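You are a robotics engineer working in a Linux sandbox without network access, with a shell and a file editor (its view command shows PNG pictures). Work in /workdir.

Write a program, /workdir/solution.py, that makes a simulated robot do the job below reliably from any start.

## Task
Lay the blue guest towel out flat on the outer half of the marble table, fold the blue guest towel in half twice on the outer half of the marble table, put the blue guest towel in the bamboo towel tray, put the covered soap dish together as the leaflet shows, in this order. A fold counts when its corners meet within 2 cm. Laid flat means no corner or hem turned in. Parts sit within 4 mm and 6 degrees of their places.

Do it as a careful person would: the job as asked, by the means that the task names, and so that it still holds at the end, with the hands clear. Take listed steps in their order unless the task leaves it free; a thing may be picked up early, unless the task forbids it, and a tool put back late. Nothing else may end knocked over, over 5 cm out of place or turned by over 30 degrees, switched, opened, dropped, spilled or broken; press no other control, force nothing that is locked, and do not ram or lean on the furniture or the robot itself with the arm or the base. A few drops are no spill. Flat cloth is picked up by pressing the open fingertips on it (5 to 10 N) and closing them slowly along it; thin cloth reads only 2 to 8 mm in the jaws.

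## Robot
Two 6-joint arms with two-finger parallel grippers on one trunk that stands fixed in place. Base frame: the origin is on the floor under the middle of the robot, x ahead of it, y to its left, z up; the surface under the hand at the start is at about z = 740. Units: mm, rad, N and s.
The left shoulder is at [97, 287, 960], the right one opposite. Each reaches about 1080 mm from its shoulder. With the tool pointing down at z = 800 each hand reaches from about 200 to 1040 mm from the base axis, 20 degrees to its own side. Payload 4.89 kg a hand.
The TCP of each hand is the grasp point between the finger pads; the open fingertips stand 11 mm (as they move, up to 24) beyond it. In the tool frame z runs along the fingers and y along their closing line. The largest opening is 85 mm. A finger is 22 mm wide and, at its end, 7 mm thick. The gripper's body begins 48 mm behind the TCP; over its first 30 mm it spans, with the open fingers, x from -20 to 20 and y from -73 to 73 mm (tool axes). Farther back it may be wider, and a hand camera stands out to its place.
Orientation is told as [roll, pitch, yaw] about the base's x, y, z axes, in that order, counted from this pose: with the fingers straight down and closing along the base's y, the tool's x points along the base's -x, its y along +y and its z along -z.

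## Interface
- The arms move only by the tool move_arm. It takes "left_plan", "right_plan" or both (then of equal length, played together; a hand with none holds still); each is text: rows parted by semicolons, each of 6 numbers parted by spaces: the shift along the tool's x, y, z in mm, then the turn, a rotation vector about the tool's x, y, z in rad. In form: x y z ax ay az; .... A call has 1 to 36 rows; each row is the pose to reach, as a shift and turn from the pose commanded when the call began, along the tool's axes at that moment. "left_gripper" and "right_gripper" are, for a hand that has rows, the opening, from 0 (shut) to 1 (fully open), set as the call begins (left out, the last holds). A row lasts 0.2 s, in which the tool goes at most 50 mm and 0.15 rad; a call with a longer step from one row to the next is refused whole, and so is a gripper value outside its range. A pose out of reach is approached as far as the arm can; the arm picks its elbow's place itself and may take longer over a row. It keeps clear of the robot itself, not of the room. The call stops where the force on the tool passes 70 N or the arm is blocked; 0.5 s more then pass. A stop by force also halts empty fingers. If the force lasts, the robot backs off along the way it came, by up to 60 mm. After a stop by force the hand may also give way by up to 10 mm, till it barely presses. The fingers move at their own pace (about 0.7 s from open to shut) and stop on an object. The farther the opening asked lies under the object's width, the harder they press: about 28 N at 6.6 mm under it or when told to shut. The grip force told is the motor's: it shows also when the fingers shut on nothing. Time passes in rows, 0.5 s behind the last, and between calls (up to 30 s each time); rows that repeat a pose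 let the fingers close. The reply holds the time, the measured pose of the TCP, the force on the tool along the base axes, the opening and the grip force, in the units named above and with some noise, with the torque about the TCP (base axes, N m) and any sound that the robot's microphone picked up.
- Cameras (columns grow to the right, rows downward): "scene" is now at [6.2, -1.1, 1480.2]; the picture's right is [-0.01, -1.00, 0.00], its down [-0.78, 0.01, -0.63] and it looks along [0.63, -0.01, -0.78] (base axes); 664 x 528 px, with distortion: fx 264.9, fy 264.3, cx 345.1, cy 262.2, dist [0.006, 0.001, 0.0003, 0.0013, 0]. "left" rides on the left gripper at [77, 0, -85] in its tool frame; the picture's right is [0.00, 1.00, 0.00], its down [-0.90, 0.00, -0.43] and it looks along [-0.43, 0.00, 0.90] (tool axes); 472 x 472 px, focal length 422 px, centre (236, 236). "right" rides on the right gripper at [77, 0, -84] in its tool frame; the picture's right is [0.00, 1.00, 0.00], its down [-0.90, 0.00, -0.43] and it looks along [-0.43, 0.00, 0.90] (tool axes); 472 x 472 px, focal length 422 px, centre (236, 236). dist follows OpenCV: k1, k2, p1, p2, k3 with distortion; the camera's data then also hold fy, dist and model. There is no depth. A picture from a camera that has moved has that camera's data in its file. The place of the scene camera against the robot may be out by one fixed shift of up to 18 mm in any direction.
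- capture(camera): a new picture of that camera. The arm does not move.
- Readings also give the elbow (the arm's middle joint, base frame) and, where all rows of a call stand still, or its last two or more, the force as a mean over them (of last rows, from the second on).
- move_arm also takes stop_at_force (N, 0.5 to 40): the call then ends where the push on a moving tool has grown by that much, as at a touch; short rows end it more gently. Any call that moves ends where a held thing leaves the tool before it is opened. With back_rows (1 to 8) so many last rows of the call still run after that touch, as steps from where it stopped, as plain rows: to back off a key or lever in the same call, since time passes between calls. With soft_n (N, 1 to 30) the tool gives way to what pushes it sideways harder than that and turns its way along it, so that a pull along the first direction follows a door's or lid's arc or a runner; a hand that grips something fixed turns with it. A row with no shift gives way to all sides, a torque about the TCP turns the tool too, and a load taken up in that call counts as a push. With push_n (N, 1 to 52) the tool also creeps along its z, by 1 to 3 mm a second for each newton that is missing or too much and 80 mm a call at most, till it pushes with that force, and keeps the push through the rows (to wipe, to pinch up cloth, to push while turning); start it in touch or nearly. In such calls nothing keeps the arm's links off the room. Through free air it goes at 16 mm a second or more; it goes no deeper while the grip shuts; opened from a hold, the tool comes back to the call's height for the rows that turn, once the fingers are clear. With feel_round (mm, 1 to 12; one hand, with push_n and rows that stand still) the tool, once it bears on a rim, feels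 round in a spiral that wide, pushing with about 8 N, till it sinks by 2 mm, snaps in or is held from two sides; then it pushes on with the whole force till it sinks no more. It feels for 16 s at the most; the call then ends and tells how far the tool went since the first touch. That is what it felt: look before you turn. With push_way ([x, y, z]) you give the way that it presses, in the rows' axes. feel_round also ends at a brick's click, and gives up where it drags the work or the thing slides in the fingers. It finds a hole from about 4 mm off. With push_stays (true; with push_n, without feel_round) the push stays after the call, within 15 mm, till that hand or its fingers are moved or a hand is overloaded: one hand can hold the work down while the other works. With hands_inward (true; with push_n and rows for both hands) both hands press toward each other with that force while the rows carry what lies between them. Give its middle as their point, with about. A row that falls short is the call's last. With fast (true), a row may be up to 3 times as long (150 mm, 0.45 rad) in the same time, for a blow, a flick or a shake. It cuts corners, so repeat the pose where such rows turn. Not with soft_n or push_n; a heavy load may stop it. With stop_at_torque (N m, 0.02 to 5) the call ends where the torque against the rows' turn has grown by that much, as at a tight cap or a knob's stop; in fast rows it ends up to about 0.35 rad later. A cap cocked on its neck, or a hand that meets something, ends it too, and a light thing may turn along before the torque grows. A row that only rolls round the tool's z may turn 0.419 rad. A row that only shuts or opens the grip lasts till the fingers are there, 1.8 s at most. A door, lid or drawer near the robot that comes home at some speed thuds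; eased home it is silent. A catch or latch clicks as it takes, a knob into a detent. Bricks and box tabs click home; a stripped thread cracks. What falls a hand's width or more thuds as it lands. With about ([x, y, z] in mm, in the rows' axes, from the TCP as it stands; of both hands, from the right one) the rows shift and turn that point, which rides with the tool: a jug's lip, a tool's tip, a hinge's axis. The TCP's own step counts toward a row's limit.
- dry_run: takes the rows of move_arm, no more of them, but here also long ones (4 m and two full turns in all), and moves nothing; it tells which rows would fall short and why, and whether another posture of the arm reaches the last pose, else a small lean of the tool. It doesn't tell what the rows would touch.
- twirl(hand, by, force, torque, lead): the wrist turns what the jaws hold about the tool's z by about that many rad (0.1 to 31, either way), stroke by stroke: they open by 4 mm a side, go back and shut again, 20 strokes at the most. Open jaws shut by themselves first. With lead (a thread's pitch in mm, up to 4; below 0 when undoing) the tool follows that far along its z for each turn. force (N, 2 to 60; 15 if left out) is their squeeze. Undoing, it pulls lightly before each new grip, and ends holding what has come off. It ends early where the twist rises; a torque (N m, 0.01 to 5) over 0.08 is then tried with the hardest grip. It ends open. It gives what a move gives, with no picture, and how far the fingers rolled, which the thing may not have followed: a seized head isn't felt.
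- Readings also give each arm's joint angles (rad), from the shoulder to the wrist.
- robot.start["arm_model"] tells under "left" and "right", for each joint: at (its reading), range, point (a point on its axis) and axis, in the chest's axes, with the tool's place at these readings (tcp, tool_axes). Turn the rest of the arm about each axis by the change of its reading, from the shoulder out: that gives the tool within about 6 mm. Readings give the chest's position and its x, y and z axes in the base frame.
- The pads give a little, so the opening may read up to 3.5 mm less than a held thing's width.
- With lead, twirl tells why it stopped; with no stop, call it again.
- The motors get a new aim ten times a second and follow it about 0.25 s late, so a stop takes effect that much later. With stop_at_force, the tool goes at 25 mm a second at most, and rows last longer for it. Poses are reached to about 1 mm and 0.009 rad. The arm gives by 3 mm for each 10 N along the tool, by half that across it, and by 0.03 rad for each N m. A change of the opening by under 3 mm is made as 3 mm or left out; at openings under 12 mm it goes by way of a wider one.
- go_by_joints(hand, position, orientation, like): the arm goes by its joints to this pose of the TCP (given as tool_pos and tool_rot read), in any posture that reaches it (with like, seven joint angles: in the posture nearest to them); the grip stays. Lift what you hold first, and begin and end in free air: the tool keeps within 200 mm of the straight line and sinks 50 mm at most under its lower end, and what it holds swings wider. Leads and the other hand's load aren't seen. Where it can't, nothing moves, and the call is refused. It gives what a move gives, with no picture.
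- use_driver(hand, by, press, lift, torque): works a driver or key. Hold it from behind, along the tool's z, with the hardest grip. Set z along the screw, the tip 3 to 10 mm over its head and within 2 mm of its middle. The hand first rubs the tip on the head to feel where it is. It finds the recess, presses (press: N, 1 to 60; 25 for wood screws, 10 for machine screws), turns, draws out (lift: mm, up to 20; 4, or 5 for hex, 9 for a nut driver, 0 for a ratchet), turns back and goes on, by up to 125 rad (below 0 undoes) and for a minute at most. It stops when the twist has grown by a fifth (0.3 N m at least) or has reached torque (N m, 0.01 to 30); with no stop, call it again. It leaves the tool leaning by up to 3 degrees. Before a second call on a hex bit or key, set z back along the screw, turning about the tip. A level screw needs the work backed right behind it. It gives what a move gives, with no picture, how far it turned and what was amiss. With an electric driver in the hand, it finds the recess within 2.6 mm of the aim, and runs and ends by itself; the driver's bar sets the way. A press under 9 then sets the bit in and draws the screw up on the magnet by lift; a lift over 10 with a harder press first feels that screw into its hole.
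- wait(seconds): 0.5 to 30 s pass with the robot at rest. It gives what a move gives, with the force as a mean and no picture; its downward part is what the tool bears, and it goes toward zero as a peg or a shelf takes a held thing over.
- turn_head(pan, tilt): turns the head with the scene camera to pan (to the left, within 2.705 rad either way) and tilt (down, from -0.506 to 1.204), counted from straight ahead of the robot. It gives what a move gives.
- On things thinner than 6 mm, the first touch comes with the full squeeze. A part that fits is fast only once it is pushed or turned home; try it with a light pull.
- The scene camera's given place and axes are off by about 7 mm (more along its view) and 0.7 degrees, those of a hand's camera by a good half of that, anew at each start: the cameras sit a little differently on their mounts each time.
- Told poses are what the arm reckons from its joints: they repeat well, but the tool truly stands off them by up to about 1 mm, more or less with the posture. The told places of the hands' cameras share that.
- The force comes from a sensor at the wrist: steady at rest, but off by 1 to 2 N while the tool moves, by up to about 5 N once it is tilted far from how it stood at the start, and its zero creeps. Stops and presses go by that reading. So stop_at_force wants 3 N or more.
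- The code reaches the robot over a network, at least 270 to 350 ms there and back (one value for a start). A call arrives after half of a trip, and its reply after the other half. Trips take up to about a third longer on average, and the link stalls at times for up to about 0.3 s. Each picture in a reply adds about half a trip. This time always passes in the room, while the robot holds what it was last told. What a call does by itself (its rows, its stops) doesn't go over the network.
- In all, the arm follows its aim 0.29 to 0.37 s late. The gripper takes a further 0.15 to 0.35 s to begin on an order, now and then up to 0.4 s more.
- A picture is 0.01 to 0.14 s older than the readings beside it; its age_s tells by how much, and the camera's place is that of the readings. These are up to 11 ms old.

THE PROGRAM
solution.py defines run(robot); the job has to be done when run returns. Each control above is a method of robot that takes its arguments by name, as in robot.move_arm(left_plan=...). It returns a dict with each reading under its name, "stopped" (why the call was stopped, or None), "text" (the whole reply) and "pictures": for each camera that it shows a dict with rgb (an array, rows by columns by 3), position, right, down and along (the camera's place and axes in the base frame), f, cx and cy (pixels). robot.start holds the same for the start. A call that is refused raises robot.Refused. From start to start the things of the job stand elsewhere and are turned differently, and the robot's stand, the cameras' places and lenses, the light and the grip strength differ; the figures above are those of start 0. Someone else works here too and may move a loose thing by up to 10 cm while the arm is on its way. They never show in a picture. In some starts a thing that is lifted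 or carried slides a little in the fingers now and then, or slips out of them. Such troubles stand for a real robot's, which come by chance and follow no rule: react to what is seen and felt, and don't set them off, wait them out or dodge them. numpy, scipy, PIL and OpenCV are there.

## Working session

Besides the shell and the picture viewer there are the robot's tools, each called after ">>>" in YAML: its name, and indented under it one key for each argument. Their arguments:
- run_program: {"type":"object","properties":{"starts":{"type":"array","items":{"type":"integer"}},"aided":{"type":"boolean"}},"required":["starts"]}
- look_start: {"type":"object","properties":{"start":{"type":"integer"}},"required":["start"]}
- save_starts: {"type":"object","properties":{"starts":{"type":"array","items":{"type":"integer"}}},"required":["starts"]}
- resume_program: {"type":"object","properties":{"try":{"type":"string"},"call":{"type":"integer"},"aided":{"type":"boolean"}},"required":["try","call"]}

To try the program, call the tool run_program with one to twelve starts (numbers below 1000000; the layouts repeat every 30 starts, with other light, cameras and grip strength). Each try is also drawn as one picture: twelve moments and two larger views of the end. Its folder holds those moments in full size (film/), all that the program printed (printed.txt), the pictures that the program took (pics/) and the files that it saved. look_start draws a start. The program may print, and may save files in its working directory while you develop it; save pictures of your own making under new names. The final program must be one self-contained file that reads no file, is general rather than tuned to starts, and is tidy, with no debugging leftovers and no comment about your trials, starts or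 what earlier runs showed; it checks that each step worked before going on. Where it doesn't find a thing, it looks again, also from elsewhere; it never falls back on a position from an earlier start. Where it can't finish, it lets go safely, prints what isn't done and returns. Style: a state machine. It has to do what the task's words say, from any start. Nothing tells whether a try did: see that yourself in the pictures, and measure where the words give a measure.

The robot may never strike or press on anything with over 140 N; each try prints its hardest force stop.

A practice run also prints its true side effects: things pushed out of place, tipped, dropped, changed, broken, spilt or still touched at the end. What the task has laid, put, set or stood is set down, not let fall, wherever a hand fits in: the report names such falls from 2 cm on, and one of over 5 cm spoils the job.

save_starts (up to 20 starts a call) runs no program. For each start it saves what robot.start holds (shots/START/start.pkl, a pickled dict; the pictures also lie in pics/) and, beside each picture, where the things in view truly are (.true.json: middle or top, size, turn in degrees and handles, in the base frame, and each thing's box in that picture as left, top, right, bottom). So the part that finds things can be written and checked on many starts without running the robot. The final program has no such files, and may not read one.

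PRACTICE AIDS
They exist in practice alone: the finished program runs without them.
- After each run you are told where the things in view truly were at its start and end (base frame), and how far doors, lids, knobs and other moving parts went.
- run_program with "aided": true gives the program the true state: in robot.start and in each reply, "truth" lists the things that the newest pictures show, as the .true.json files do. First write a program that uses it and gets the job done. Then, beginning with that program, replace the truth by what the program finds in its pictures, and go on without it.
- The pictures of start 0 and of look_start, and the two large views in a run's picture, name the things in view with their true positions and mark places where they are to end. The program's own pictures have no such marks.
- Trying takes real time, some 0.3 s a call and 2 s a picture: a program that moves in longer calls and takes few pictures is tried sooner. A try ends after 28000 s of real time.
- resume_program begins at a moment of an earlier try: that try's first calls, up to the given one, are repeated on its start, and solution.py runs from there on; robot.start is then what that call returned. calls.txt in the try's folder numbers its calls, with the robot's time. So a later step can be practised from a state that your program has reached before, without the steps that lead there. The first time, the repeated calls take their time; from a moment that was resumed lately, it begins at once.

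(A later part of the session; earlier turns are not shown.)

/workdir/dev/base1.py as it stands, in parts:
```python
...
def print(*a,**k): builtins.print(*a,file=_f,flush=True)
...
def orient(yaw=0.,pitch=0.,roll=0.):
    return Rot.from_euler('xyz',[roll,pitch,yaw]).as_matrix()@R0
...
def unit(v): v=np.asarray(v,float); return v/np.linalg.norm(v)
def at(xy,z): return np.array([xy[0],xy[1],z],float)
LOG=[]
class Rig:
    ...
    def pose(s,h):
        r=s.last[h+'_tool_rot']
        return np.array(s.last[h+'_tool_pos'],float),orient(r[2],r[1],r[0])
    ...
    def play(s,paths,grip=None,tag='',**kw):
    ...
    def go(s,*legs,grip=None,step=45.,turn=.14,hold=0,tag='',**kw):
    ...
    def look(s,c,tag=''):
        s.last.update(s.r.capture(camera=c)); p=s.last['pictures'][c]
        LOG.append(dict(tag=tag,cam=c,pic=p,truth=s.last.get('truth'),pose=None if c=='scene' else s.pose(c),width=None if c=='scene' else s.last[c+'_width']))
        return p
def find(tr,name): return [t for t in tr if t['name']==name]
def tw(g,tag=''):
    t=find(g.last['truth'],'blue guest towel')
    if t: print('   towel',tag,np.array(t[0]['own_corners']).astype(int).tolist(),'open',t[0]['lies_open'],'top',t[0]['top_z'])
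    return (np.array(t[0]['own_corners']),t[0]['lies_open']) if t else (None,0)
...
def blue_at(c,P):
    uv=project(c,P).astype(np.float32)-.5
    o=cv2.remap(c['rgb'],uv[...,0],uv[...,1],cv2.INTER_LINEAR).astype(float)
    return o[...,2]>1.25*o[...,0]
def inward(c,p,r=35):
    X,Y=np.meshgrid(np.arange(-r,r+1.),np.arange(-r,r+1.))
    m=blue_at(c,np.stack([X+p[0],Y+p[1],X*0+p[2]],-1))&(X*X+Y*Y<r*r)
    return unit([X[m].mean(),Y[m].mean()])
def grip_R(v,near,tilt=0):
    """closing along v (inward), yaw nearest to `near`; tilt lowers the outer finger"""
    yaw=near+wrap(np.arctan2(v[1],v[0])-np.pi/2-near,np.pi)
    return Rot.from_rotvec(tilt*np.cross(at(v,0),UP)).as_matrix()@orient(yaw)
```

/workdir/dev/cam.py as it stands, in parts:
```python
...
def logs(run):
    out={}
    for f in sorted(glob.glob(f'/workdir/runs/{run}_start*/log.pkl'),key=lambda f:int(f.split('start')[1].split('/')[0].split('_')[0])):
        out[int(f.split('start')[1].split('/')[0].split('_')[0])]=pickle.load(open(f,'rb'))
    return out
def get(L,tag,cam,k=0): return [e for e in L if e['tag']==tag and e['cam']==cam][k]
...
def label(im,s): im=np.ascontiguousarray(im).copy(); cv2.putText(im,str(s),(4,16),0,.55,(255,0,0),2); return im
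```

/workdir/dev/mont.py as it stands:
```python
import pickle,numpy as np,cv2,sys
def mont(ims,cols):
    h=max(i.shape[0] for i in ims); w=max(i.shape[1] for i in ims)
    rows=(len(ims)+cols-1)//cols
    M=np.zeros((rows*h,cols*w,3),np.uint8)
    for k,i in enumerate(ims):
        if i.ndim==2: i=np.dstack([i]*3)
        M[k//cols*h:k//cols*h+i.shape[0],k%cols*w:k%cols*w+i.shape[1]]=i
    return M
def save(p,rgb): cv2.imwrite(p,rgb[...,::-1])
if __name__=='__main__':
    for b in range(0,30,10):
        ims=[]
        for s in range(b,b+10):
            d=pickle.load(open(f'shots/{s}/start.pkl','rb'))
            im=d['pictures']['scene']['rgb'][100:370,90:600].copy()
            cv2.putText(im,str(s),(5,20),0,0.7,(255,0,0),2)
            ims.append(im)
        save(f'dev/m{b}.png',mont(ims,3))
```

```bash
cd /workdir && cat dev/base1.py > dev/base2.py && cat >> dev/base2.py <<'EOF'
SH={'left':np.array([60,420.]),'right':np.array([60,-420.])}
def looks(g,tag,hs=HANDS):
    for h in hs: g.look(h,tag)
    return tw(g,tag)
def lastpic(h): return [e for e in LOG if e['cam']==h][-1]['pic']
def tipl(w): return np.interp(w,[0,30,50,60,70,85],[24,23.5,21,19,16,11])
def lean(R,d,a):
    """wrist leans toward direction d by a"""
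    return Rot.from_rotvec(a*np.cross(UP,at(d,0))).as_matrix()@R
def reach(h,tip,R,ext=24):
    """pose with the fingertips at tip, leaning toward the shoulder as far as needed"""
    v=tip[:2]-SH[h]; r=np.sqrt(max(v@v-134**2,1)); a=np.arange(0,1.15,.01); T=242+ext
    ok=np.hypot(r-T*np.sin(a)-100*np.cos(a),tip[2]-960+T*np.cos(a)-100*np.sin(a))<790
    R=lean(R,-unit(v),a[np.argmax(ok)] if ok.any() else a[-1])
    return tip-R[:,2]*ext,R
def pinch(g,T,z,tag,f=7,rows=3,see=True):
    # T: hand -> (centre xy, R, w)
    P={h:at(p,z)-R[:,2]*tipl(w) for h,(p,R,w) in T.items()}
    g.go({h:(P[h]+60*UP,T[h][1]) for h in T},{**{h:(P[h],None) for h in T},'step':30},grip={h:T[h][2] for h in T},tag=tag+' down')
    for k in range(3):
        o=g.play({h:[g.cmd[h]]*rows for h in T},push_n=f,tag='push')
        if min(o[h+'_ft_force'][2] for h in T)>3: break
    o=g.play({h:[g.cmd[h]]*2 for h in T},{h:0 for h in T},push_n=f,tag='shut')
    if see: looks(g,tag+'shut',list(T))
    return o
def over(g,tx,ty,tag):
    g.go({h:(g.cmd[h][0]+UP*80,None) for h in HANDS},{'left':([tx-110,ty+150,1090],orient(-.6,.15)),'right':([tx-110,ty-150,1090],orient(.6,.15))},tag='over')
    return looks(g,tag)
def dragpath(E,Q,d,L,run,zb,zend,tilt,step):
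    # E: hand -> final fingertip xy
    legs=[]
    for s,z,a,st in ((-run,L+40,0,45),(-run,L+12,0,30),(15-run,L-15,0,15),(.2*L,L-30,.2,step),(.55*L,.68*L,.55,step),(.85*L,.33*L,.85,step),(L-8,zend+16,1,step),(L,zend,1,10)):
        leg={'step':st}
        for h in E: leg[h]=reach(h,at(E[h]+d*(s-L),zb+max(z,zend)),lean(Q[h],d,a*tilt))
        legs.append(leg)
    return legs
def letgo(g,hs,w,tag,see=True):
    g.play({h:[g.cmd[h]] for h in hs},{h:w for h in hs},tag='open')
    if see: looks(g,tag,hs)
    g.go({**{h:(g.cmd[h][0]-g.cmd[h][1][:,2]*45,None) for h in hs},'step':15},tag='off')
def err(C): return np.round(C-C[1]).astype(int).tolist()
def cover(c,p,r=40):
    X,Y=np.meshgrid(np.arange(-r,r+1.),np.arange(-r,r+1.)); k=X*X+Y*Y<r*r
    return blue_at(c,np.stack([X+p[0],Y+p[1],X*0+p[2]],-1))[k].mean()
def outline(c,m,z,r=200):
    X,Y=np.meshgrid(np.arange(-r,r+1.)+m[0],np.arange(-r,r+1.)+m[1])
    k=cv2.morphologyEx(blue_at(c,np.stack([X,Y,X*0+z],-1)).astype(np.uint8),cv2.MORPH_OPEN,np.ones((5,5)))
    n,lab=cv2.connectedComponents(k); k=lab==lab[r,r]
    return np.c_[X[k],Y[k]]
def slide_tray(g,tray,dy):
    p=at(tray[:2]+[0,-147],778)
    g.go({'right':(p+UP*70,orient())},{'right':(p,None),'step':25},grip={'right':30},tag='rim')
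    g.play({'right':[g.cmd['right']]},{'right':0},tag='grip')
    g.go({'right':(p+[0,dy,0],None)},step=25,tag='slide')
    g.play({'right':[g.cmd['right']]},{'right':30},tag='open')
    g.go({'right':(p+[0,dy,80],None)})
    return tray+[0,dy,0]
def isflat(C,op):
    S=np.linalg.norm(C-np.roll(C,-1,0),axis=1)
    return op>.96 and min(S[0],S[2])>278 and min(S[1],S[3])>425
def short_lay(g,C,tx,ty,mock,run=60):
    T={}
    for h,k,near,w,d in (('left',3,-.4,52,42),('right',2,1.6,52,42)):
        v=inward(lastpic(h) if not mock else g.r.start['pictures']['scene'],C[k],45); T[h]=(C[k][:2]+v*(d-w/2),grip_R(v,near),w)
    o=pinch(g,T,749,'S',see=False)
    if min(o['left_width'],o['right_width'])<1:
        g.play({h:[g.cmd[h]] for h in HANDS},{h:50 for h in HANDS},tag='open'); return
    Q={'left':orient(-.78),'right':orient(.78)}
    a,b=g.cmd['left'][0],g.cmd['right'][0]; e=unit((a-b)[:2]); s=min(np.linalg.norm(a-b)/2,115); m=np.array([tx-100,ty+30])
    g.go({**{h:(g.cmd[h][0]+UP*80,None) for h in HANDS},'step':30},{'left':reach('left',at(m+e*s,1150),Q['left']),'right':reach('right',at(m-e*s,1150),Q['right'])},step=40,tag='lift')
    g.go({h:(g.cmd[h][0]+at(e,0)*sg*35,None) for h,sg in (('left',1),('right',-1))},step=5,stop_at_force=3,tag='stretch')
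    tip={h:g.pose(h)[0]+g.pose(h)[1][:,2]*24 for h in HANDS}
    half=np.linalg.norm(tip['left']-tip['right'])/2-2; print('span',2*half)
    E={'left':np.array([tx-55+half,ty+198]),'right':np.array([tx-55-half,ty+198])}
    legs=dragpath(E,Q,np.array([0,1.]),425,run,740,9,0,36)
    g.go(*legs[:2],tag='start'); g.look('scene','hang'); tw(g,'hang')
    g.go(*legs[2:],tag='lay')
    letgo(g,HANDS,45,'Sopen',False)
def long_lay(g,C,tx,ty,mock):
    T={}
    for h,k,near,w,d in (('left',3,-.6,50,38),('right',0,.6,50,38)):
        v=inward(lastpic(h) if not mock else g.r.start['pictures']['scene'],C[k],45); T[h]=(C[k][:2]+v*(d-w/2),grip_R(v,near),w)
    o=pinch(g,T,749,'L',see=False)
    if min(o['left_width'],o['right_width'])<1:
        g.play({h:[g.cmd[h]] for h in HANDS},{h:50 for h in HANDS},tag='open'); return
    Q={'left':orient(-.78),'right':orient(.78)}
    s=min(np.linalg.norm(g.cmd['left'][0]-g.cmd['right'][0])/2,200)-5
    g.go({**{h:(g.cmd[h][0]+UP*80,None) for h in HANDS},'step':30},{'left':([tx-200,ty+s,1085],Q['left']),'right':([tx-200,ty-s,1085],Q['right'])},step=40,tag='lift')
    g.go({'left':([tx-200,ty+225,1085],None),'right':([tx-200,ty-225,1085],None)},step=5,stop_at_force=3,tag='stretch')
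    half=np.linalg.norm(g.pose('left')[0]-g.pose('right')[0])/2-1; print('span',2*half)
    E={'left':np.array([tx+72,ty+half]),'right':np.array([tx+72,ty-half])}
    g.go(*dragpath(E,Q,np.array([1.,0]),275,50,740,9,0,32)[1:],tag='lay')
    letgo(g,HANDS,45,'Lopen',False)
def run(robot):
    t0=time.time()
    try: job(robot)
    finally:
        pickle.dump(LOG,open('log.pkl','wb')); print('wall',time.time()-t0)
EOF
cat dev/base2.py > dev/exp5.py; cat >> dev/exp5.py <<'EOF'
def job(robot):
    g=Rig(robot); mock=type(robot).__name__=='Mock'
    C,_=tw(g); b=find(g.last['truth'],'soap board')[0]['centre']; tx,ty=b[0]+5,b[1]-355
    var={(613,0):0,(713,0):1,(513,50):2,(613,200):3,(663,100):1,(563,150):2}[(int(tx),int(ty))]; print('variant',var)
    left=min([ty+260]+[t['centre'][1]-30 for t in find(g.last['truth'],'lavender guest soap')]); ty=left-45-222
    tray=np.array(find(robot.start['truth'],'tray')[0]['top']); dy=left-540-150-tray[1]
    tray=slide_tray(g,tray,dy)
    g.go({'left':([tx-130,ty+190,1100],orient()),'right':([tx-130,ty-100,1100],orient())})
    C,op=looks(g,'first')
    for rnd in range(3):
        free=[cover(lastpic(h),C[k])<.36 for k,h in enumerate(('right','right','left','left'))]; print('free',free)
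        if rnd and free[0] and free[3]: long_lay(g,C,tx,ty,mock)
        elif not rnd or free[2] and free[3]: short_lay(g,C,tx,ty,mock)
        elif not mock: return
        C,op=over(g,tx,ty,'flat')
        if isflat(C,op) and C[:,0].min()>tx-228: break
    else:
        if not mock: return
    if mock: C=np.array([[tx+90,ty-220,743],[tx-200,ty-220,743],[tx-200,ty+220,743],[tx+90,ty+220,743]])
    # fold 1
    w,tilt,ins,hem=[(56,0,30,-170),(56,.35,30,-170),(48,.35,45,-130),(56,0,45,-130)][var]
    A=(C[2]+C[3])[:2]/2; B=(C[0]+C[1])[:2]/2; u=unit(A-B); v=np.array([-u[1],u[0]])
    pinch(g,{'left':(A-u*ins,grip_R(v,-1.57),w),'right':(B+u*ins,grip_R(v,1.57),w)},748,'F1',see=False)
    L=128; half=np.linalg.norm(g.pose('left')[0]-g.pose('right')[0])/2+1.5
    E={'left':np.array([tx+hem+L,ty+half]),'right':np.array([tx+hem+L,ty-half])}
    legs=dragpath(E,{'left':orient(-np.pi/2),'right':orient(np.pi/2)},np.array([1.,0]),L,80,740,14,tilt,20)
    g.go({**{h:(g.cmd[h][0]+UP*(L+25),None) for h in HANDS},'step':25},legs[1],tag='lift'); looks(g,'F1hang',['right'])
    g.go(*legs[2:],tag='lay'); looks(g,'F1end',['right'])
    letgo(g,HANDS,36,'F1open')
    C,op=over(g,tx,ty,'fold1')
    print('fold1 err',C[3]-C[2],C[0]-C[1])
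    if mock: C=np.array([[tx-170,ty-220,743],[tx-170,ty-220,743],[tx-170,ty+220,743],[tx-170,ty+220,743]])
    # fold 2
    w,tilt=[(70,0),(70,.5),(60,.5),(80,.3)][var]
    A=(C[2]+C[3])[:2]/2; B=(C[0]+C[1])[:2]/2; u=unit(A-B); n=np.array([u[1],-u[0]])
    M=(A+B)/2+n*72
    g.go({'left':([tx-130,ty+330,950],orient(-1.2)),'right':(at(M,900),grip_R(u,0))})
    pinch(g,{'right':(M,grip_R(u,0),w)},750,'F2',see=False)
    L=198; d=np.array([0,-1.])
    legs=dragpath({'right':np.array([tx-75,ty+60-L])},{'right':orient()},d,L,100,740,20,tilt,22)
    g.go({'right':(g.cmd['right'][0]+UP*(L+25),None),'step':28},legs[1],tag='lift'); looks(g,'F2hang',['right']); g.look('scene','F2hang')
    g.go(*legs[2:],tag='lay'); looks(g,'F2end',['right'])
    letgo(g,['right'],45,'F2open')
    g.go({'right':([tx-130,ty-50,980],orient(0,.2))})
    C,_=looks(g,'fold2',['right']); print('fold2 err',err(C))
    # carry by the fold
    w,dp,tl=[(60,45,.15),(70,55,.1),(60,48,0),(84,65,.1)][var]
    if mock: F=np.array([tx-75,ty-160.])
    else:
        P=outline(lastpic('right'),[tx-75,ty-50],752); x=P[:,0].mean(); F=np.array([x,P[abs(P[:,0]-x)<15,1].min()]); print('fold at',F)
    pinch(g,{'right':(F-d*(dp-w/2),grip_R(-d,0,tl),w)},754,'C',rows=4)
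    L=C[:,1].mean()-F[1]-dp*.6 if not mock else 195
    legs=dragpath({'right':tray[:2]+[0,112-L]},{'right':orient()},d,L,75,746,22,tilt,22)
    p=g.cmd['right'][0]
    g.go({'right':(p+[0,20,60],None),'step':25},{'right':(p+[0,70,L+40],orient()),'step':35},*legs[:2],tag='carry'); looks(g,'Chang',['right'])
    g.go(*legs[2:],tag='lay'); looks(g,'Cend',['right'])
    letgo(g,['right'],45,'Copen')
    g.go({'right':(at(tray+[-50,0,0],980),orient(0,.2))})
    C,_=looks(g,'tray',['right']); print('tray err',err(C))
    slide_tray(g,tray,-dy)
EOF
cp dev/exp5.py solution.py && for s in 0 25 10 21 19 11; do python dev/mock.py $s; done; grep -E "lift|start|lay" /tmp/mock/log.txt | head -4
```

```text
sim time 189.14999999999986
sim time 193.54999999999987
sim time 193.1499999999999
sim time 192.94999999999987
sim time 193.34999999999988
sim time 194.1499999999999
 30.1 lift l [ 523.   236.1 1174. ] F[0. 0. 0.] w4.0 g0 | r [ 402.9   39.9 1174. ] F[0. 0. 0.] w4.0 g0 
 36.1 start l [ 650.7 -173.7 1199.8] F[0. 0. 0.] w4.0 g0 | r [ 360. -179. 1201.] F[0. 0. 0.] w4.0 g0 
 42.5 lay l [656. 306. 773.] F[0. 0. 0.] w4.0 g0 | r [360. 306. 773.] F[0. 0. 0.] w4.0 g0 
 62.2 lift l [ 363.   222.2 1085. ] F[0. 0. 0.] w4.0 g0 | r [ 363.    -6.1 1085. ] F[0. 0. 0.] w4.0 g0 
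```

>>> run_program:
  starts: [0,25,10,21,19,11]
  aided: true

```text
start 0: the program ran to its end; ended at 140 s after 67 calls; force stops 0; side effects: none; picture: runs/010_start0/film.png
truly, at the start (base frame, mm): blue guest towel middle [611.0, -11.0, 762.0], its own corners [[713.0, -77.0, 743.0], [600.0, -56.0, 743.0], [502.0, -104.0, 759.0], [613.0, 149.0, 748.0]], 29% lying open; outer half of the marble table top [613.0, 0.0, 740.0], turned 90.0 degrees; tray top [527.0, -401.0, 746.0], turned -90.0 degrees; bamboo drain grid middle [512.0, 440.0, 755.0], turned -120.0 degrees; lavender guest soap middle [429.0, 292.0, 757.0], turned -98.0 degrees; lavender guest soap middle [515.0, 263.0, 759.0], turned 147.0 degrees; china soap dish cover middle [744.0, 455.0, 786.0], turned -105.0 degrees; china soap dish middle [620.0, 355.0, 758.0], turned -90.0 degrees; soap board middle [608.0, 355.0, 744.0], turned -90.0 degrees; bamboo towel tray middle [527.0, -401.0, 754.0], turned -90.0 degrees
truly, at the end (base frame, mm): blue guest towel middle [527.0, -409.0, 758.0], its own corners [[465.0, -302.0, 749.0], [457.0, -323.0, 749.0], [441.0, -300.0, 760.0], [467.0, -294.0, 757.0]], 27% lying open; outer half of the marble table top [613.0, 0.0, 740.0], turned 90.0 degrees; tray top [529.0, -402.0, 746.0], turned -90.0 degrees; bamboo drain grid middle [512.0, 440.0, 755.0], turned -120.0 degrees; lavender guest soap middle [429.0, 292.0, 757.0], turned -98.0 degrees; lavender guest soap middle [515.0, 263.0, 759.0], turned 147.0 degrees; china soap dish cover middle [744.0, 455.0, 786.0], turned -105.0 degrees; bamboo towel tray middle [529.0, -402.0, 754.0], turned -90.0 degrees; china soap dish middle [620.0, 355.0, 758.0], turned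 -90.0 degrees; soap board middle [608.0, 355.0, 744.0], turned -90.0 degrees

start 25: the program ran to its end; ended at 139 s after 68 calls; force stops 0; side effects: none; picture: runs/010_start25/film.png
truly, at the start (base frame, mm): blue guest towel middle [716.0, 62.0, 761.0], its own corners [[812.0, -18.0, 743.0], [706.0, 21.0, 743.0], [590.0, -9.0, 773.0], [727.0, 218.0, 747.0]], 31% lying open; outer half of the marble table top [713.0, 0.0, 740.0], turned 90.0 degrees; tray top [646.0, -409.0, 746.0], turned -89.0 degrees; bamboo drain grid middle [584.0, 451.0, 755.0], turned -144.0 degrees; lavender guest soap middle [840.0, 317.0, 759.0], turned 96.0 degrees; lavender guest soap middle [582.0, 293.0, 759.0], turned -152.0 degrees; china soap dish cover middle [863.0, 438.0, 785.0], turned 17.0 degrees; china soap dish middle [720.0, 355.0, 758.0], turned -90.0 degrees; soap board middle [708.0, 355.0, 744.0], turned -90.0 degrees; bamboo towel tray middle [646.0, -409.0, 754.0], turned -89.0 degrees
truly, at the end (base frame, mm): blue guest towel middle [653.0, -410.0, 759.0], its own corners [[598.0, -298.0, 753.0], [591.0, -311.0, 749.0], [580.0, -298.0, 766.0], [595.0, -294.0, 763.0]], 27% lying open; outer half of the marble table top [713.0, 0.0, 740.0], turned 90.0 degrees; tray top [649.0, -409.0, 746.0], turned -90.0 degrees; bamboo drain grid middle [584.0, 451.0, 755.0], turned -144.0 degrees; lavender guest soap middle [840.0, 317.0, 759.0], turned 96.0 degrees; lavender guest soap middle [582.0, 293.0, 759.0], turned -152.0 degrees; china soap dish cover middle [863.0, 438.0, 785.0], turned 17.0 degrees; bamboo towel tray middle [649.0, -409.0, 754.0], turned -90.0 degrees; china soap dish middle [720.0, 355.0, 758.0], turned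 -90.0 degrees; soap board middle [708.0, 355.0, 744.0], turned -90.0 degrees

start 10: the program ran to its end; ended at 143 s after 74 calls; force stops 0; side effects: none; picture: runs/010_start10/film.png
truly, at the start (base frame, mm): blue guest towel middle [487.0, 90.0, 763.0], its own corners [[586.0, 13.0, 743.0], [470.0, 50.0, 743.0], [376.0, -4.0, 757.0], [494.0, 233.0, 768.0]], 24% lying open; outer half of the marble table top [513.0, 50.0, 740.0], turned 90.0 degrees; tray top [438.0, -337.0, 746.0], turned -88.0 degrees; bamboo drain grid middle [399.0, 442.0, 759.0], turned 164.0 degrees; lavender guest soap middle [362.0, 355.0, 759.0], turned -86.0 degrees; lavender guest soap middle [428.0, 355.0, 759.0], turned -93.0 degrees; china soap dish cover middle [633.0, 405.0, 787.0], turned -90.0 degrees; china soap dish middle [520.0, 405.0, 758.0], turned -90.0 degrees; soap board middle [508.0, 405.0, 744.0], turned -90.0 degrees; bamboo towel tray middle [438.0, -337.0, 754.0], turned -88.0 degrees; soap dish leaflet middle [824.0, 206.0, 873.0], turned -90.0 degrees
truly, at the end (base frame, mm): blue guest towel middle [444.0, -327.0, 758.0], its own corners [[385.0, -217.0, 750.0], [380.0, -234.0, 749.0], [358.0, -225.0, 765.0], [392.0, -207.0, 749.0]], 29% lying open; outer half of the marble table top [513.0, 50.0, 740.0], turned 90.0 degrees; tray top [445.0, -338.0, 746.0], turned -90.0 degrees; bamboo drain grid middle [399.0, 442.0, 759.0], turned 164.0 degrees; lavender guest soap middle [362.0, 355.0, 759.0], turned -86.0 degrees; lavender guest soap middle [428.0, 355.0, 759.0], turned -93.0 degrees; china soap dish cover middle [633.0, 405.0, 787.0], turned -90.0 degrees; bamboo towel tray middle [445.0, -338.0, 754.0],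 turned -90.0 degrees; china soap dish middle [520.0, 405.0, 758.0], turned -90.0 degrees; soap board middle [508.0, 405.0, 744.0], turned -90.0 degrees

start 21: the program ran to its end; ended at 49 s after 21 calls; force stops 0; side effects: gs tray was pushed out of place; picture: runs/010_start21/film.png
truly, at the start (base frame, mm): blue guest towel middle [614.0, 179.0, 763.0], its own corners [[708.0, 96.0, 743.0], [595.0, 139.0, 743.0], [509.0, 91.0, 747.0], [631.0, 321.0, 755.0]], 24% lying open; tray top [548.0, -180.0, 746.0], turned -90.0 degrees; bamboo drain grid middle [521.0, 624.0, 755.0], turned -73.0 degrees; lavender guest soap middle [427.0, 582.0, 757.0], turned 55.0 degrees; lavender guest soap middle [711.0, 449.0, 757.0], turned -58.0 degrees; china soap dish cover middle [742.0, 640.0, 787.0], turned 70.0 degrees; china soap dish middle [620.0, 555.0, 758.0], turned -90.0 degrees; soap board middle [608.0, 555.0, 744.0], turned -90.0 degrees; bamboo towel tray middle [548.0, -180.0, 754.0], turned -90.0 degrees
truly, at the end (base frame, mm): blue guest towel middle [590.0, 192.0, 744.0], its own corners [[763.0, -5.0, 743.0], [470.0, -39.0, 752.0], [428.0, 337.0, 762.0], [709.0, 339.0, 749.0]], 92% lying open; outer half of the marble table top [613.0, 200.0, 740.0], turned 90.0 degrees; bamboo drain grid middle [521.0, 624.0, 755.0], turned -73.0 degrees; lavender guest soap middle [427.0, 582.0, 757.0], turned 55.0 degrees; lavender guest soap middle [711.0, 449.0, 757.0], turned -58.0 degrees; china soap dish cover middle [742.0, 640.0, 787.0], turned 70.0 degrees; china soap dish middle [620.0, 555.0, 758.0], turned -90.0 degrees; soap board middle [608.0, 555.0, 744.0], turned -90.0 degrees; soap dish leaflet middle [915.0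, 305.0, 873.0], turned -97.0 degrees

start 19: the program ran to its end; ended at 149 s after 69 calls; force stops 0; side effects: none; picture: runs/010_start19/film.png
truly, at the start (base frame, mm): blue guest towel middle [695.0, 121.0, 759.0], its own corners [[786.0, 23.0, 743.0], [675.0, 79.0, 743.0], [536.0, 94.0, 760.0], [753.0, 277.0, 746.0]], 34% lying open; outer half of the marble table top [663.0, 100.0, 740.0], turned 90.0 degrees; tray top [585.0, -182.0, 746.0], turned -93.0 degrees; bamboo drain grid middle [538.0, 555.0, 755.0], turned -85.0 degrees; lavender guest soap middle [498.0, 413.0, 759.0], turned 51.0 degrees; lavender guest soap middle [562.0, 349.0, 757.0], turned 77.0 degrees; china soap dish cover middle [776.0, 484.0, 787.0], turned -85.0 degrees; soap board middle [658.0, 455.0, 744.0], turned -90.0 degrees; china soap dish middle [670.0, 455.0, 758.0], turned -90.0 degrees; bamboo towel tray middle [585.0, -182.0, 754.0], turned -93.0 degrees
truly, at the end (base frame, mm): blue guest towel middle [579.0, -179.0, 758.0], its own corners [[501.0, -77.0, 752.0], [504.0, -91.0, 749.0], [491.0, -83.0, 769.0], [508.0, -72.0, 763.0]], 27% lying open; outer half of the marble table top [663.0, 100.0, 740.0], turned 90.0 degrees; tray top [576.0, -181.0, 746.0], turned -90.0 degrees; bamboo drain grid middle [538.0, 555.0, 755.0], turned -85.0 degrees; lavender guest soap middle [498.0, 413.0, 759.0], turned 51.0 degrees; lavender guest soap middle [562.0, 349.0, 757.0], turned 77.0 degrees; china soap dish cover middle [776.0, 484.0, 787.0], turned -85.0 degrees; bamboo towel tray middle [576.0, -181.0, 754.0], turned -90.0 degrees; china soap dish middle [670.0, 455.0, 758.0], turned -90.0 degrees; soap board middle [658.0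, 455.0, 744.0], turned -90.0 degrees

start 11: the program ran to its end; ended at 50 s after 22 calls; force stops 0; side effects: gs tray was pushed out of place; picture: runs/010_start11/film.png
truly, at the start (base frame, mm): blue guest towel middle [548.0, 130.0, 758.0], its own corners [[655.0, 51.0, 746.0], [538.0, 81.0, 743.0], [414.0, 53.0, 768.0], [547.0, 288.0, 747.0]], 33% lying open; outer half of the marble table top [563.0, 150.0, 740.0], turned 90.0 degrees; tray top [496.0, -232.0, 746.0], turned -91.0 degrees; bamboo drain grid middle [412.0, 586.0, 755.0], turned -180.0 degrees; lavender guest soap middle [377.0, 405.0, 756.0], turned -73.0 degrees; lavender guest soap middle [443.0, 499.0, 759.0], turned 159.0 degrees; china soap dish cover middle [683.0, 505.0, 787.0], turned -90.0 degrees; soap dish leaflet middle [800.0, 154.0, 873.0], turned -73.0 degrees; china soap dish middle [570.0, 505.0, 758.0], turned -90.0 degrees; soap board middle [558.0, 505.0, 744.0], turned -90.0 degrees; bamboo towel tray middle [496.0, -232.0, 754.0], turned -91.0 degrees
truly, at the end (base frame, mm): blue guest towel middle [507.0, 126.0, 743.0], its own corners [[660.0, -95.0, 743.0], [366.0, -95.0, 748.0], [361.0, 343.0, 744.0], [646.0, 327.0, 743.0]], 100% lying open; outer half of the marble table top [563.0, 150.0, 740.0], turned 90.0 degrees; bamboo drain grid middle [412.0, 586.0, 755.0], turned -180.0 degrees; lavender guest soap middle [377.0, 405.0, 756.0], turned -73.0 degrees; lavender guest soap middle [443.0, 499.0, 759.0], turned 159.0 degrees; china soap dish cover middle [683.0, 505.0, 787.0], turned -90.0 degrees; soap dish leaflet middle [800.0, 154.0, 873.0], turned -73.0 degrees; china soap dish middle [570.0, 505.0, 758.0], turned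 -90.0 degrees; soap board middle [558.0, 505.0, 744.0], turned -90.0 degrees
```

```bash
cd /workdir; for s in 0 25 10 19 21 11; do echo == $s; grep -E "variant|shut|towel (flat|miss|hang|F1hang|F1end|F2hang|F2end|Chang|Cend)|span|stopped|short|err|wall|fold at|free" runs/010_start$s/log.txt | sed -E 's/F\[[^]]*\]//g; s/  +/ /g' | cut -c1-150 ; done
```

```text
== 0
variant 0
free [np.True_, np.False_, np.True_, np.True_]
 25.4 shut l [611.7 132.1 766.6] w4.4 g28 | r [509.8 -88.9 767.7] w3.1 g28 
span 244.55445723805448
 towel hang [[733, -269, 797], [445, -323, 772], [438, -319, 1199], [675, -315, 1184]] open 0.14 top 1199.0
 towel flat [[727, -225, 743], [434, -235, 747], [415, 201, 743], [700, 211, 744]] open 1.0 top 754.0
 59.9 shut l [559.7 178.3 767.9] w6.1 g8 | r [ 578.5 -199.8 767.7] w4.4 g28 
 towel F1hang [[361, -257, 747], [345, -250, 749], [338, 182, 748], [361, 178, 747]] open 0.11 top 894.0
 towel F1end [[450, -257, 743], [446, -252, 751], [447, 188, 755], [455, 186, 747]] open 0.48 top 770.0
fold1 err [ 8. -2. -8.] [ 4. -6. -8.]
 88.5 shut r [512.2 -33.9 771.8] w10.1 g26 
 towel F2hang [[476, 123, 752], [471, 114, 761], [460, 161, 765], [479, 136, 753]] open 0.07 top 979.0
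 towel F2end [[483, 7, 743], [475, -18, 743], [461, 17, 753], [480, 18, 748]] open 0.24 top 793.0
fold2 err [[9, 25, 0], [0, 0, 0], [-13, 35, 10], [6, 36, 5]]
fold at [ 533.8 -214. ]
113.3 shut r [ 534. -201.5 775.1] w12.8 g27 
 towel Cshut [[477, -13, 743], [470, -38, 743], [455, -8, 756], [474, -4, 750]] open 0.26 top 782.0
 towel Chang [[463, -266, 746], [456, -275, 760], [435, -244, 768], [466, -254, 750]] open 0.06 top 980.0
 towel Cend [[464, -356, 749], [456, -377, 749], [440, -354, 760], [466, -349, 757]] open 0.25 top 799.0
tray err [[8, 21, 0], [0, 0, 0], [-16, 23, 11], [10, 28, 8]]
wall 412.2274901866913
== 25
variant 1
free [np.True_, np.False_, np.True_, np.True_]
 26.7 shut l [722.1 201.1 767.8] w4.8 g19 | r [598. 6.5 767.7] w3.6 g20 
span 230.95668898419933
 towel hang [[834, -312, 799], [553, -337, 782], [544, -293, 1210], [770, -290, 1180]] open 0.12 top 1210.0
 towel flat [[833, -186, 743], [539, -216, 747], [509, 224, 746], [791, 240, 743]] open 0.99 top 751.0
 58.8 shut l [654.3 202.6 768. ] w4.8 g20 | r [ 683.9 -173.6 768.3] w5.2 g13 
 towel F1hang [[488, -225, 748], [453, -220, 747], [439, 211, 748], [456, 207, 750]] open 0.13 top 894.0
 towel F1end [[547, -228, 743], [543, -222, 751], [544, 218, 753], [551, 215, 747]] open 0.5 top 767.0
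fold1 err [ 7. -3. -6.] [ 4. -6. -8.]
 87.4 shut r [616.4 -3.9 772.5] w10.4 g19 
 towel F2hang [[576, 151, 747], [567, 140, 757], [558, 192, 758], [572, 165, 749]] open 0.07 top 977.0
 towel F2end [[575, 43, 743], [564, 21, 743], [561, 51, 756], [571, 51, 751]] open 0.25 top 785.0
fold2 err [[11, 21, 0], [0, 0, 0], [-4, 29, 12], [6, 30, 8]]
fold at [ 623.4 -183. ]
113.0 shut r [ 622.2 -166.1 774.5] w12.8 g18 
 towel Cshut [[570, 17, 743], [561, -5, 743], [555, 22, 756], [566, 25, 753]] open 0.25 top 789.0
 towel Chang [[598, -242, 749], [589, -257, 754], [581, -204, 764], [597, -227, 752]] open 0.06 top 980.0
 towel Cend [[598, -320, 754], [590, -332, 749], [579, -320, 767], [595, -316, 763]] open 0.25 top 795.0
tray err [[8, 13, 4], [0, 0, 0], [-11, 13, 17], [5, 16, 14]]
wall 399.53751158714294
== 10
variant 2
free [np.True_, np.False_, np.True_, np.True_]
 23.0 shut l [493.1 215.4 769.6] w4.1 g30 | r [382.8 13.6 769.8] w4.1 g31 
span 226.1108744460682
 towel hang [[615, -318, 772], [368, -215, 770], [347, -243, 1191], [569, -242, 1199]] open 0.1 top 1199.0
 towel flat [[620, -159, 743], [323, -149, 743], [324, 281, 758], [598, 285, 748]] open 0.97 top 759.0
free [np.True_, np.True_, np.True_, np.True_]
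 54.2 shut l [590. 277.3 767.5] w2.3 g31 | r [ 609.6 -150.7 767.2] w0.0 g24 
 towel flat [[628, -155, 743], [344, -163, 743], [326, 275, 757], [608, 279, 754]] open 0.99 top 757.0
 68.8 shut l [468.9 232.9 767.7] w4.3 g31 | r [ 484.6 -114.8 767.3] w4.3 g31 
 towel F1hang [[310, -178, 750], [304, -174, 749], [294, 265, 749], [332, 255, 755]] open 0.11 top 896.0
 towel F1end [[389, -180, 743], [380, -174, 743], [379, 266, 756], [389, 262, 743]] open 0.51 top 767.0
fold1 err [ 11. -4. -13.] [ 9. -6. 0.]
 94.5 shut r [455.3 43.7 770.3] w7.5 g18 
 towel F2hang [[388, 164, 743], [372, 174, 748], [351, 221, 752], [380, 174, 745]] open 0.08 top 968.0
 towel F2end [[386, 107, 743], [365, 64, 744], [339, 103, 745], [367, 114, 743]] open 0.29 top 775.0
fold2 err [[21, 42, -1], [0, 0, 0], [-26, 38, 0], [1, 49, -1]]
fold at [ 420.9 -118. ]
117.8 shut r [ 421.2 -100.3 775.3] w9.9 g30 
 towel Cshut [[380, 88, 743], [362, 45, 743], [335, 81, 747], [361, 94, 743]] open 0.27 top 787.0
 towel Chang [[382, -206, 745], [379, -209, 750], [357, -166, 762], [391, -201, 743]] open 0.07 top 969.0
 towel Cend [[382, -261, 750], [378, -278, 749], [355, -269, 766], [389, -250, 749]] open 0.27 top 791.0
tray err [[4, 17, 1], [0, 0, 0], [-23, 9, 16], [11, 28, 0]]
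wall 378.78910183906555
== 19
variant 1
free [np.True_, np.False_, np.True_, np.True_]
 29.4 shut l [745.1 261.2 766.7] w3.7 g25 | r [552. 100. 767.8] w5.5 g5 
span 252.15806092852057
 towel hang [[812, -255, 796], [527, -240, 753], [480, -236, 1194], [730, -230, 1185]] open 0.11 top 1200.0
 towel flat [[800, -137, 743], [506, -154, 746], [470, 279, 749], [754, 297, 743]] open 0.99 top 755.0
 64.7 shut l [617.2 259.1 767.3] w4.4 g25 | r [ 650.1 -116.8 767.9] w4.4 g24 
 towel F1hang [[427, -170, 747], [408, -162, 748], [396, 268, 750], [427, 266, 750]] open 0.13 top 894.0
 towel F1end [[496, -172, 743], [492, -165, 751], [499, 276, 755], [504, 273, 747]] open 0.5 top 768.0
fold1 err [ 5. -3. -8.] [ 5. -6. -8.]
 93.5 shut r [567.6 51.7 772.1] w9.7 g25 
 towel F2hang [[514, 212, 749], [506, 196, 764], [503, 261, 765], [511, 222, 754]] open 0.07 top 976.0
 towel F2end [[510, 99, 743], [504, 75, 743], [497, 104, 760], [508, 103, 753]] open 0.25 top 785.0
fold2 err [[6, 24, 0], [0, 0, 0], [-8, 29, 17], [3, 28, 10]]
fold at [ 571.4 -126. ]
119.8 shut r [ 570.4 -108.7 775.5] w10.8 g25 
 towel Cshut [[509, 75, 743], [503, 51, 743], [495, 75, 761], [507, 79, 753]] open 0.25 top 788.0
 towel Chang [[507, -195, 754], [511, -208, 759], [491, -155, 777], [512, -184, 757]] open 0.07 top 977.0
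 towel Cend [[501, -267, 752], [504, -281, 749], [492, -272, 769], [509, -261, 763]] open 0.26 top 798.0
tray err [[-3, 13, 3], [0, 0, 0], [-12, 8, 20], [4, 19, 14]]
wall 408.4198625087738
== 21
variant 3
free [np.True_, np.False_, np.True_, np.True_]
 24.6 shut l [637.9 305.6 767.8] w3.2 g44 | r [514.1 107.4 769.6] w2.8 g44 
span 249.07673898973854
 towel hang [[731, -207, 773], [469, -116, 743], [426, -142, 1175], [681, -135, 1208]] open 0.11 top 1208.0
 towel flat [[763, -5, 743], [470, -39, 752], [428, 337, 762], [709, 339, 749]] open 0.92 top 763.0
free [np.True_, np.True_, np.True_, np.False_]
wall 143.62023615837097
== 11
variant 2
free [np.True_, np.False_, np.True_, np.True_]
 28.2 shut l [545.3 270.7 766.9] w4.8 g5 | r [424.7 67.3 767.1] w3.7 g19 
span 231.17345404527694
 towel hang [[669, -224, 778], [383, -237, 777], [391, -179, 1209], [622, -176, 1185]] open 0.13 top 1209.0
 towel flat [[660, -95, 743], [366, -95, 748], [361, 343, 744], [646, 327, 743]] open 1.0 top 759.0
free [np.True_, np.True_, np.True_, np.False_]
wall 144.0856738090515
```

```bash
cd /workdir && python -c "
import sys; sys.path.insert(0,'dev')
from cam import *
D=logs('010')
ims=[]
def rs(i,f=.57): return cv2.resize(i,None,fx=f,fy=f,interpolation=cv2.INTER_AREA)
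for s in (0,25,10,19):
  L=D[s]
  for t,c in (('flat','left'),('fold1','left'),('fold1','right'),('F2hang','right'),('fold2','right'),('Chang','right'),('tray','right')):
    ims.append(label(rs(get(L,t,c)['pic']['rgb']),'%d %s'%(s,t)))
for s in (21,11):
  L=D[s]
  ims.append(label(get(L,'hang','scene')['pic']['rgb'][60:329,200:469],'%d'%s))
  for t,c in (('flat','left'),('flat','right')):
    ims.append(label(rs(get(L,t,c)['pic']['rgb']),'%d %s'%(s,t)))
save('dev/a.png',mont(ims,7))
"
```

```text
(no output)
```

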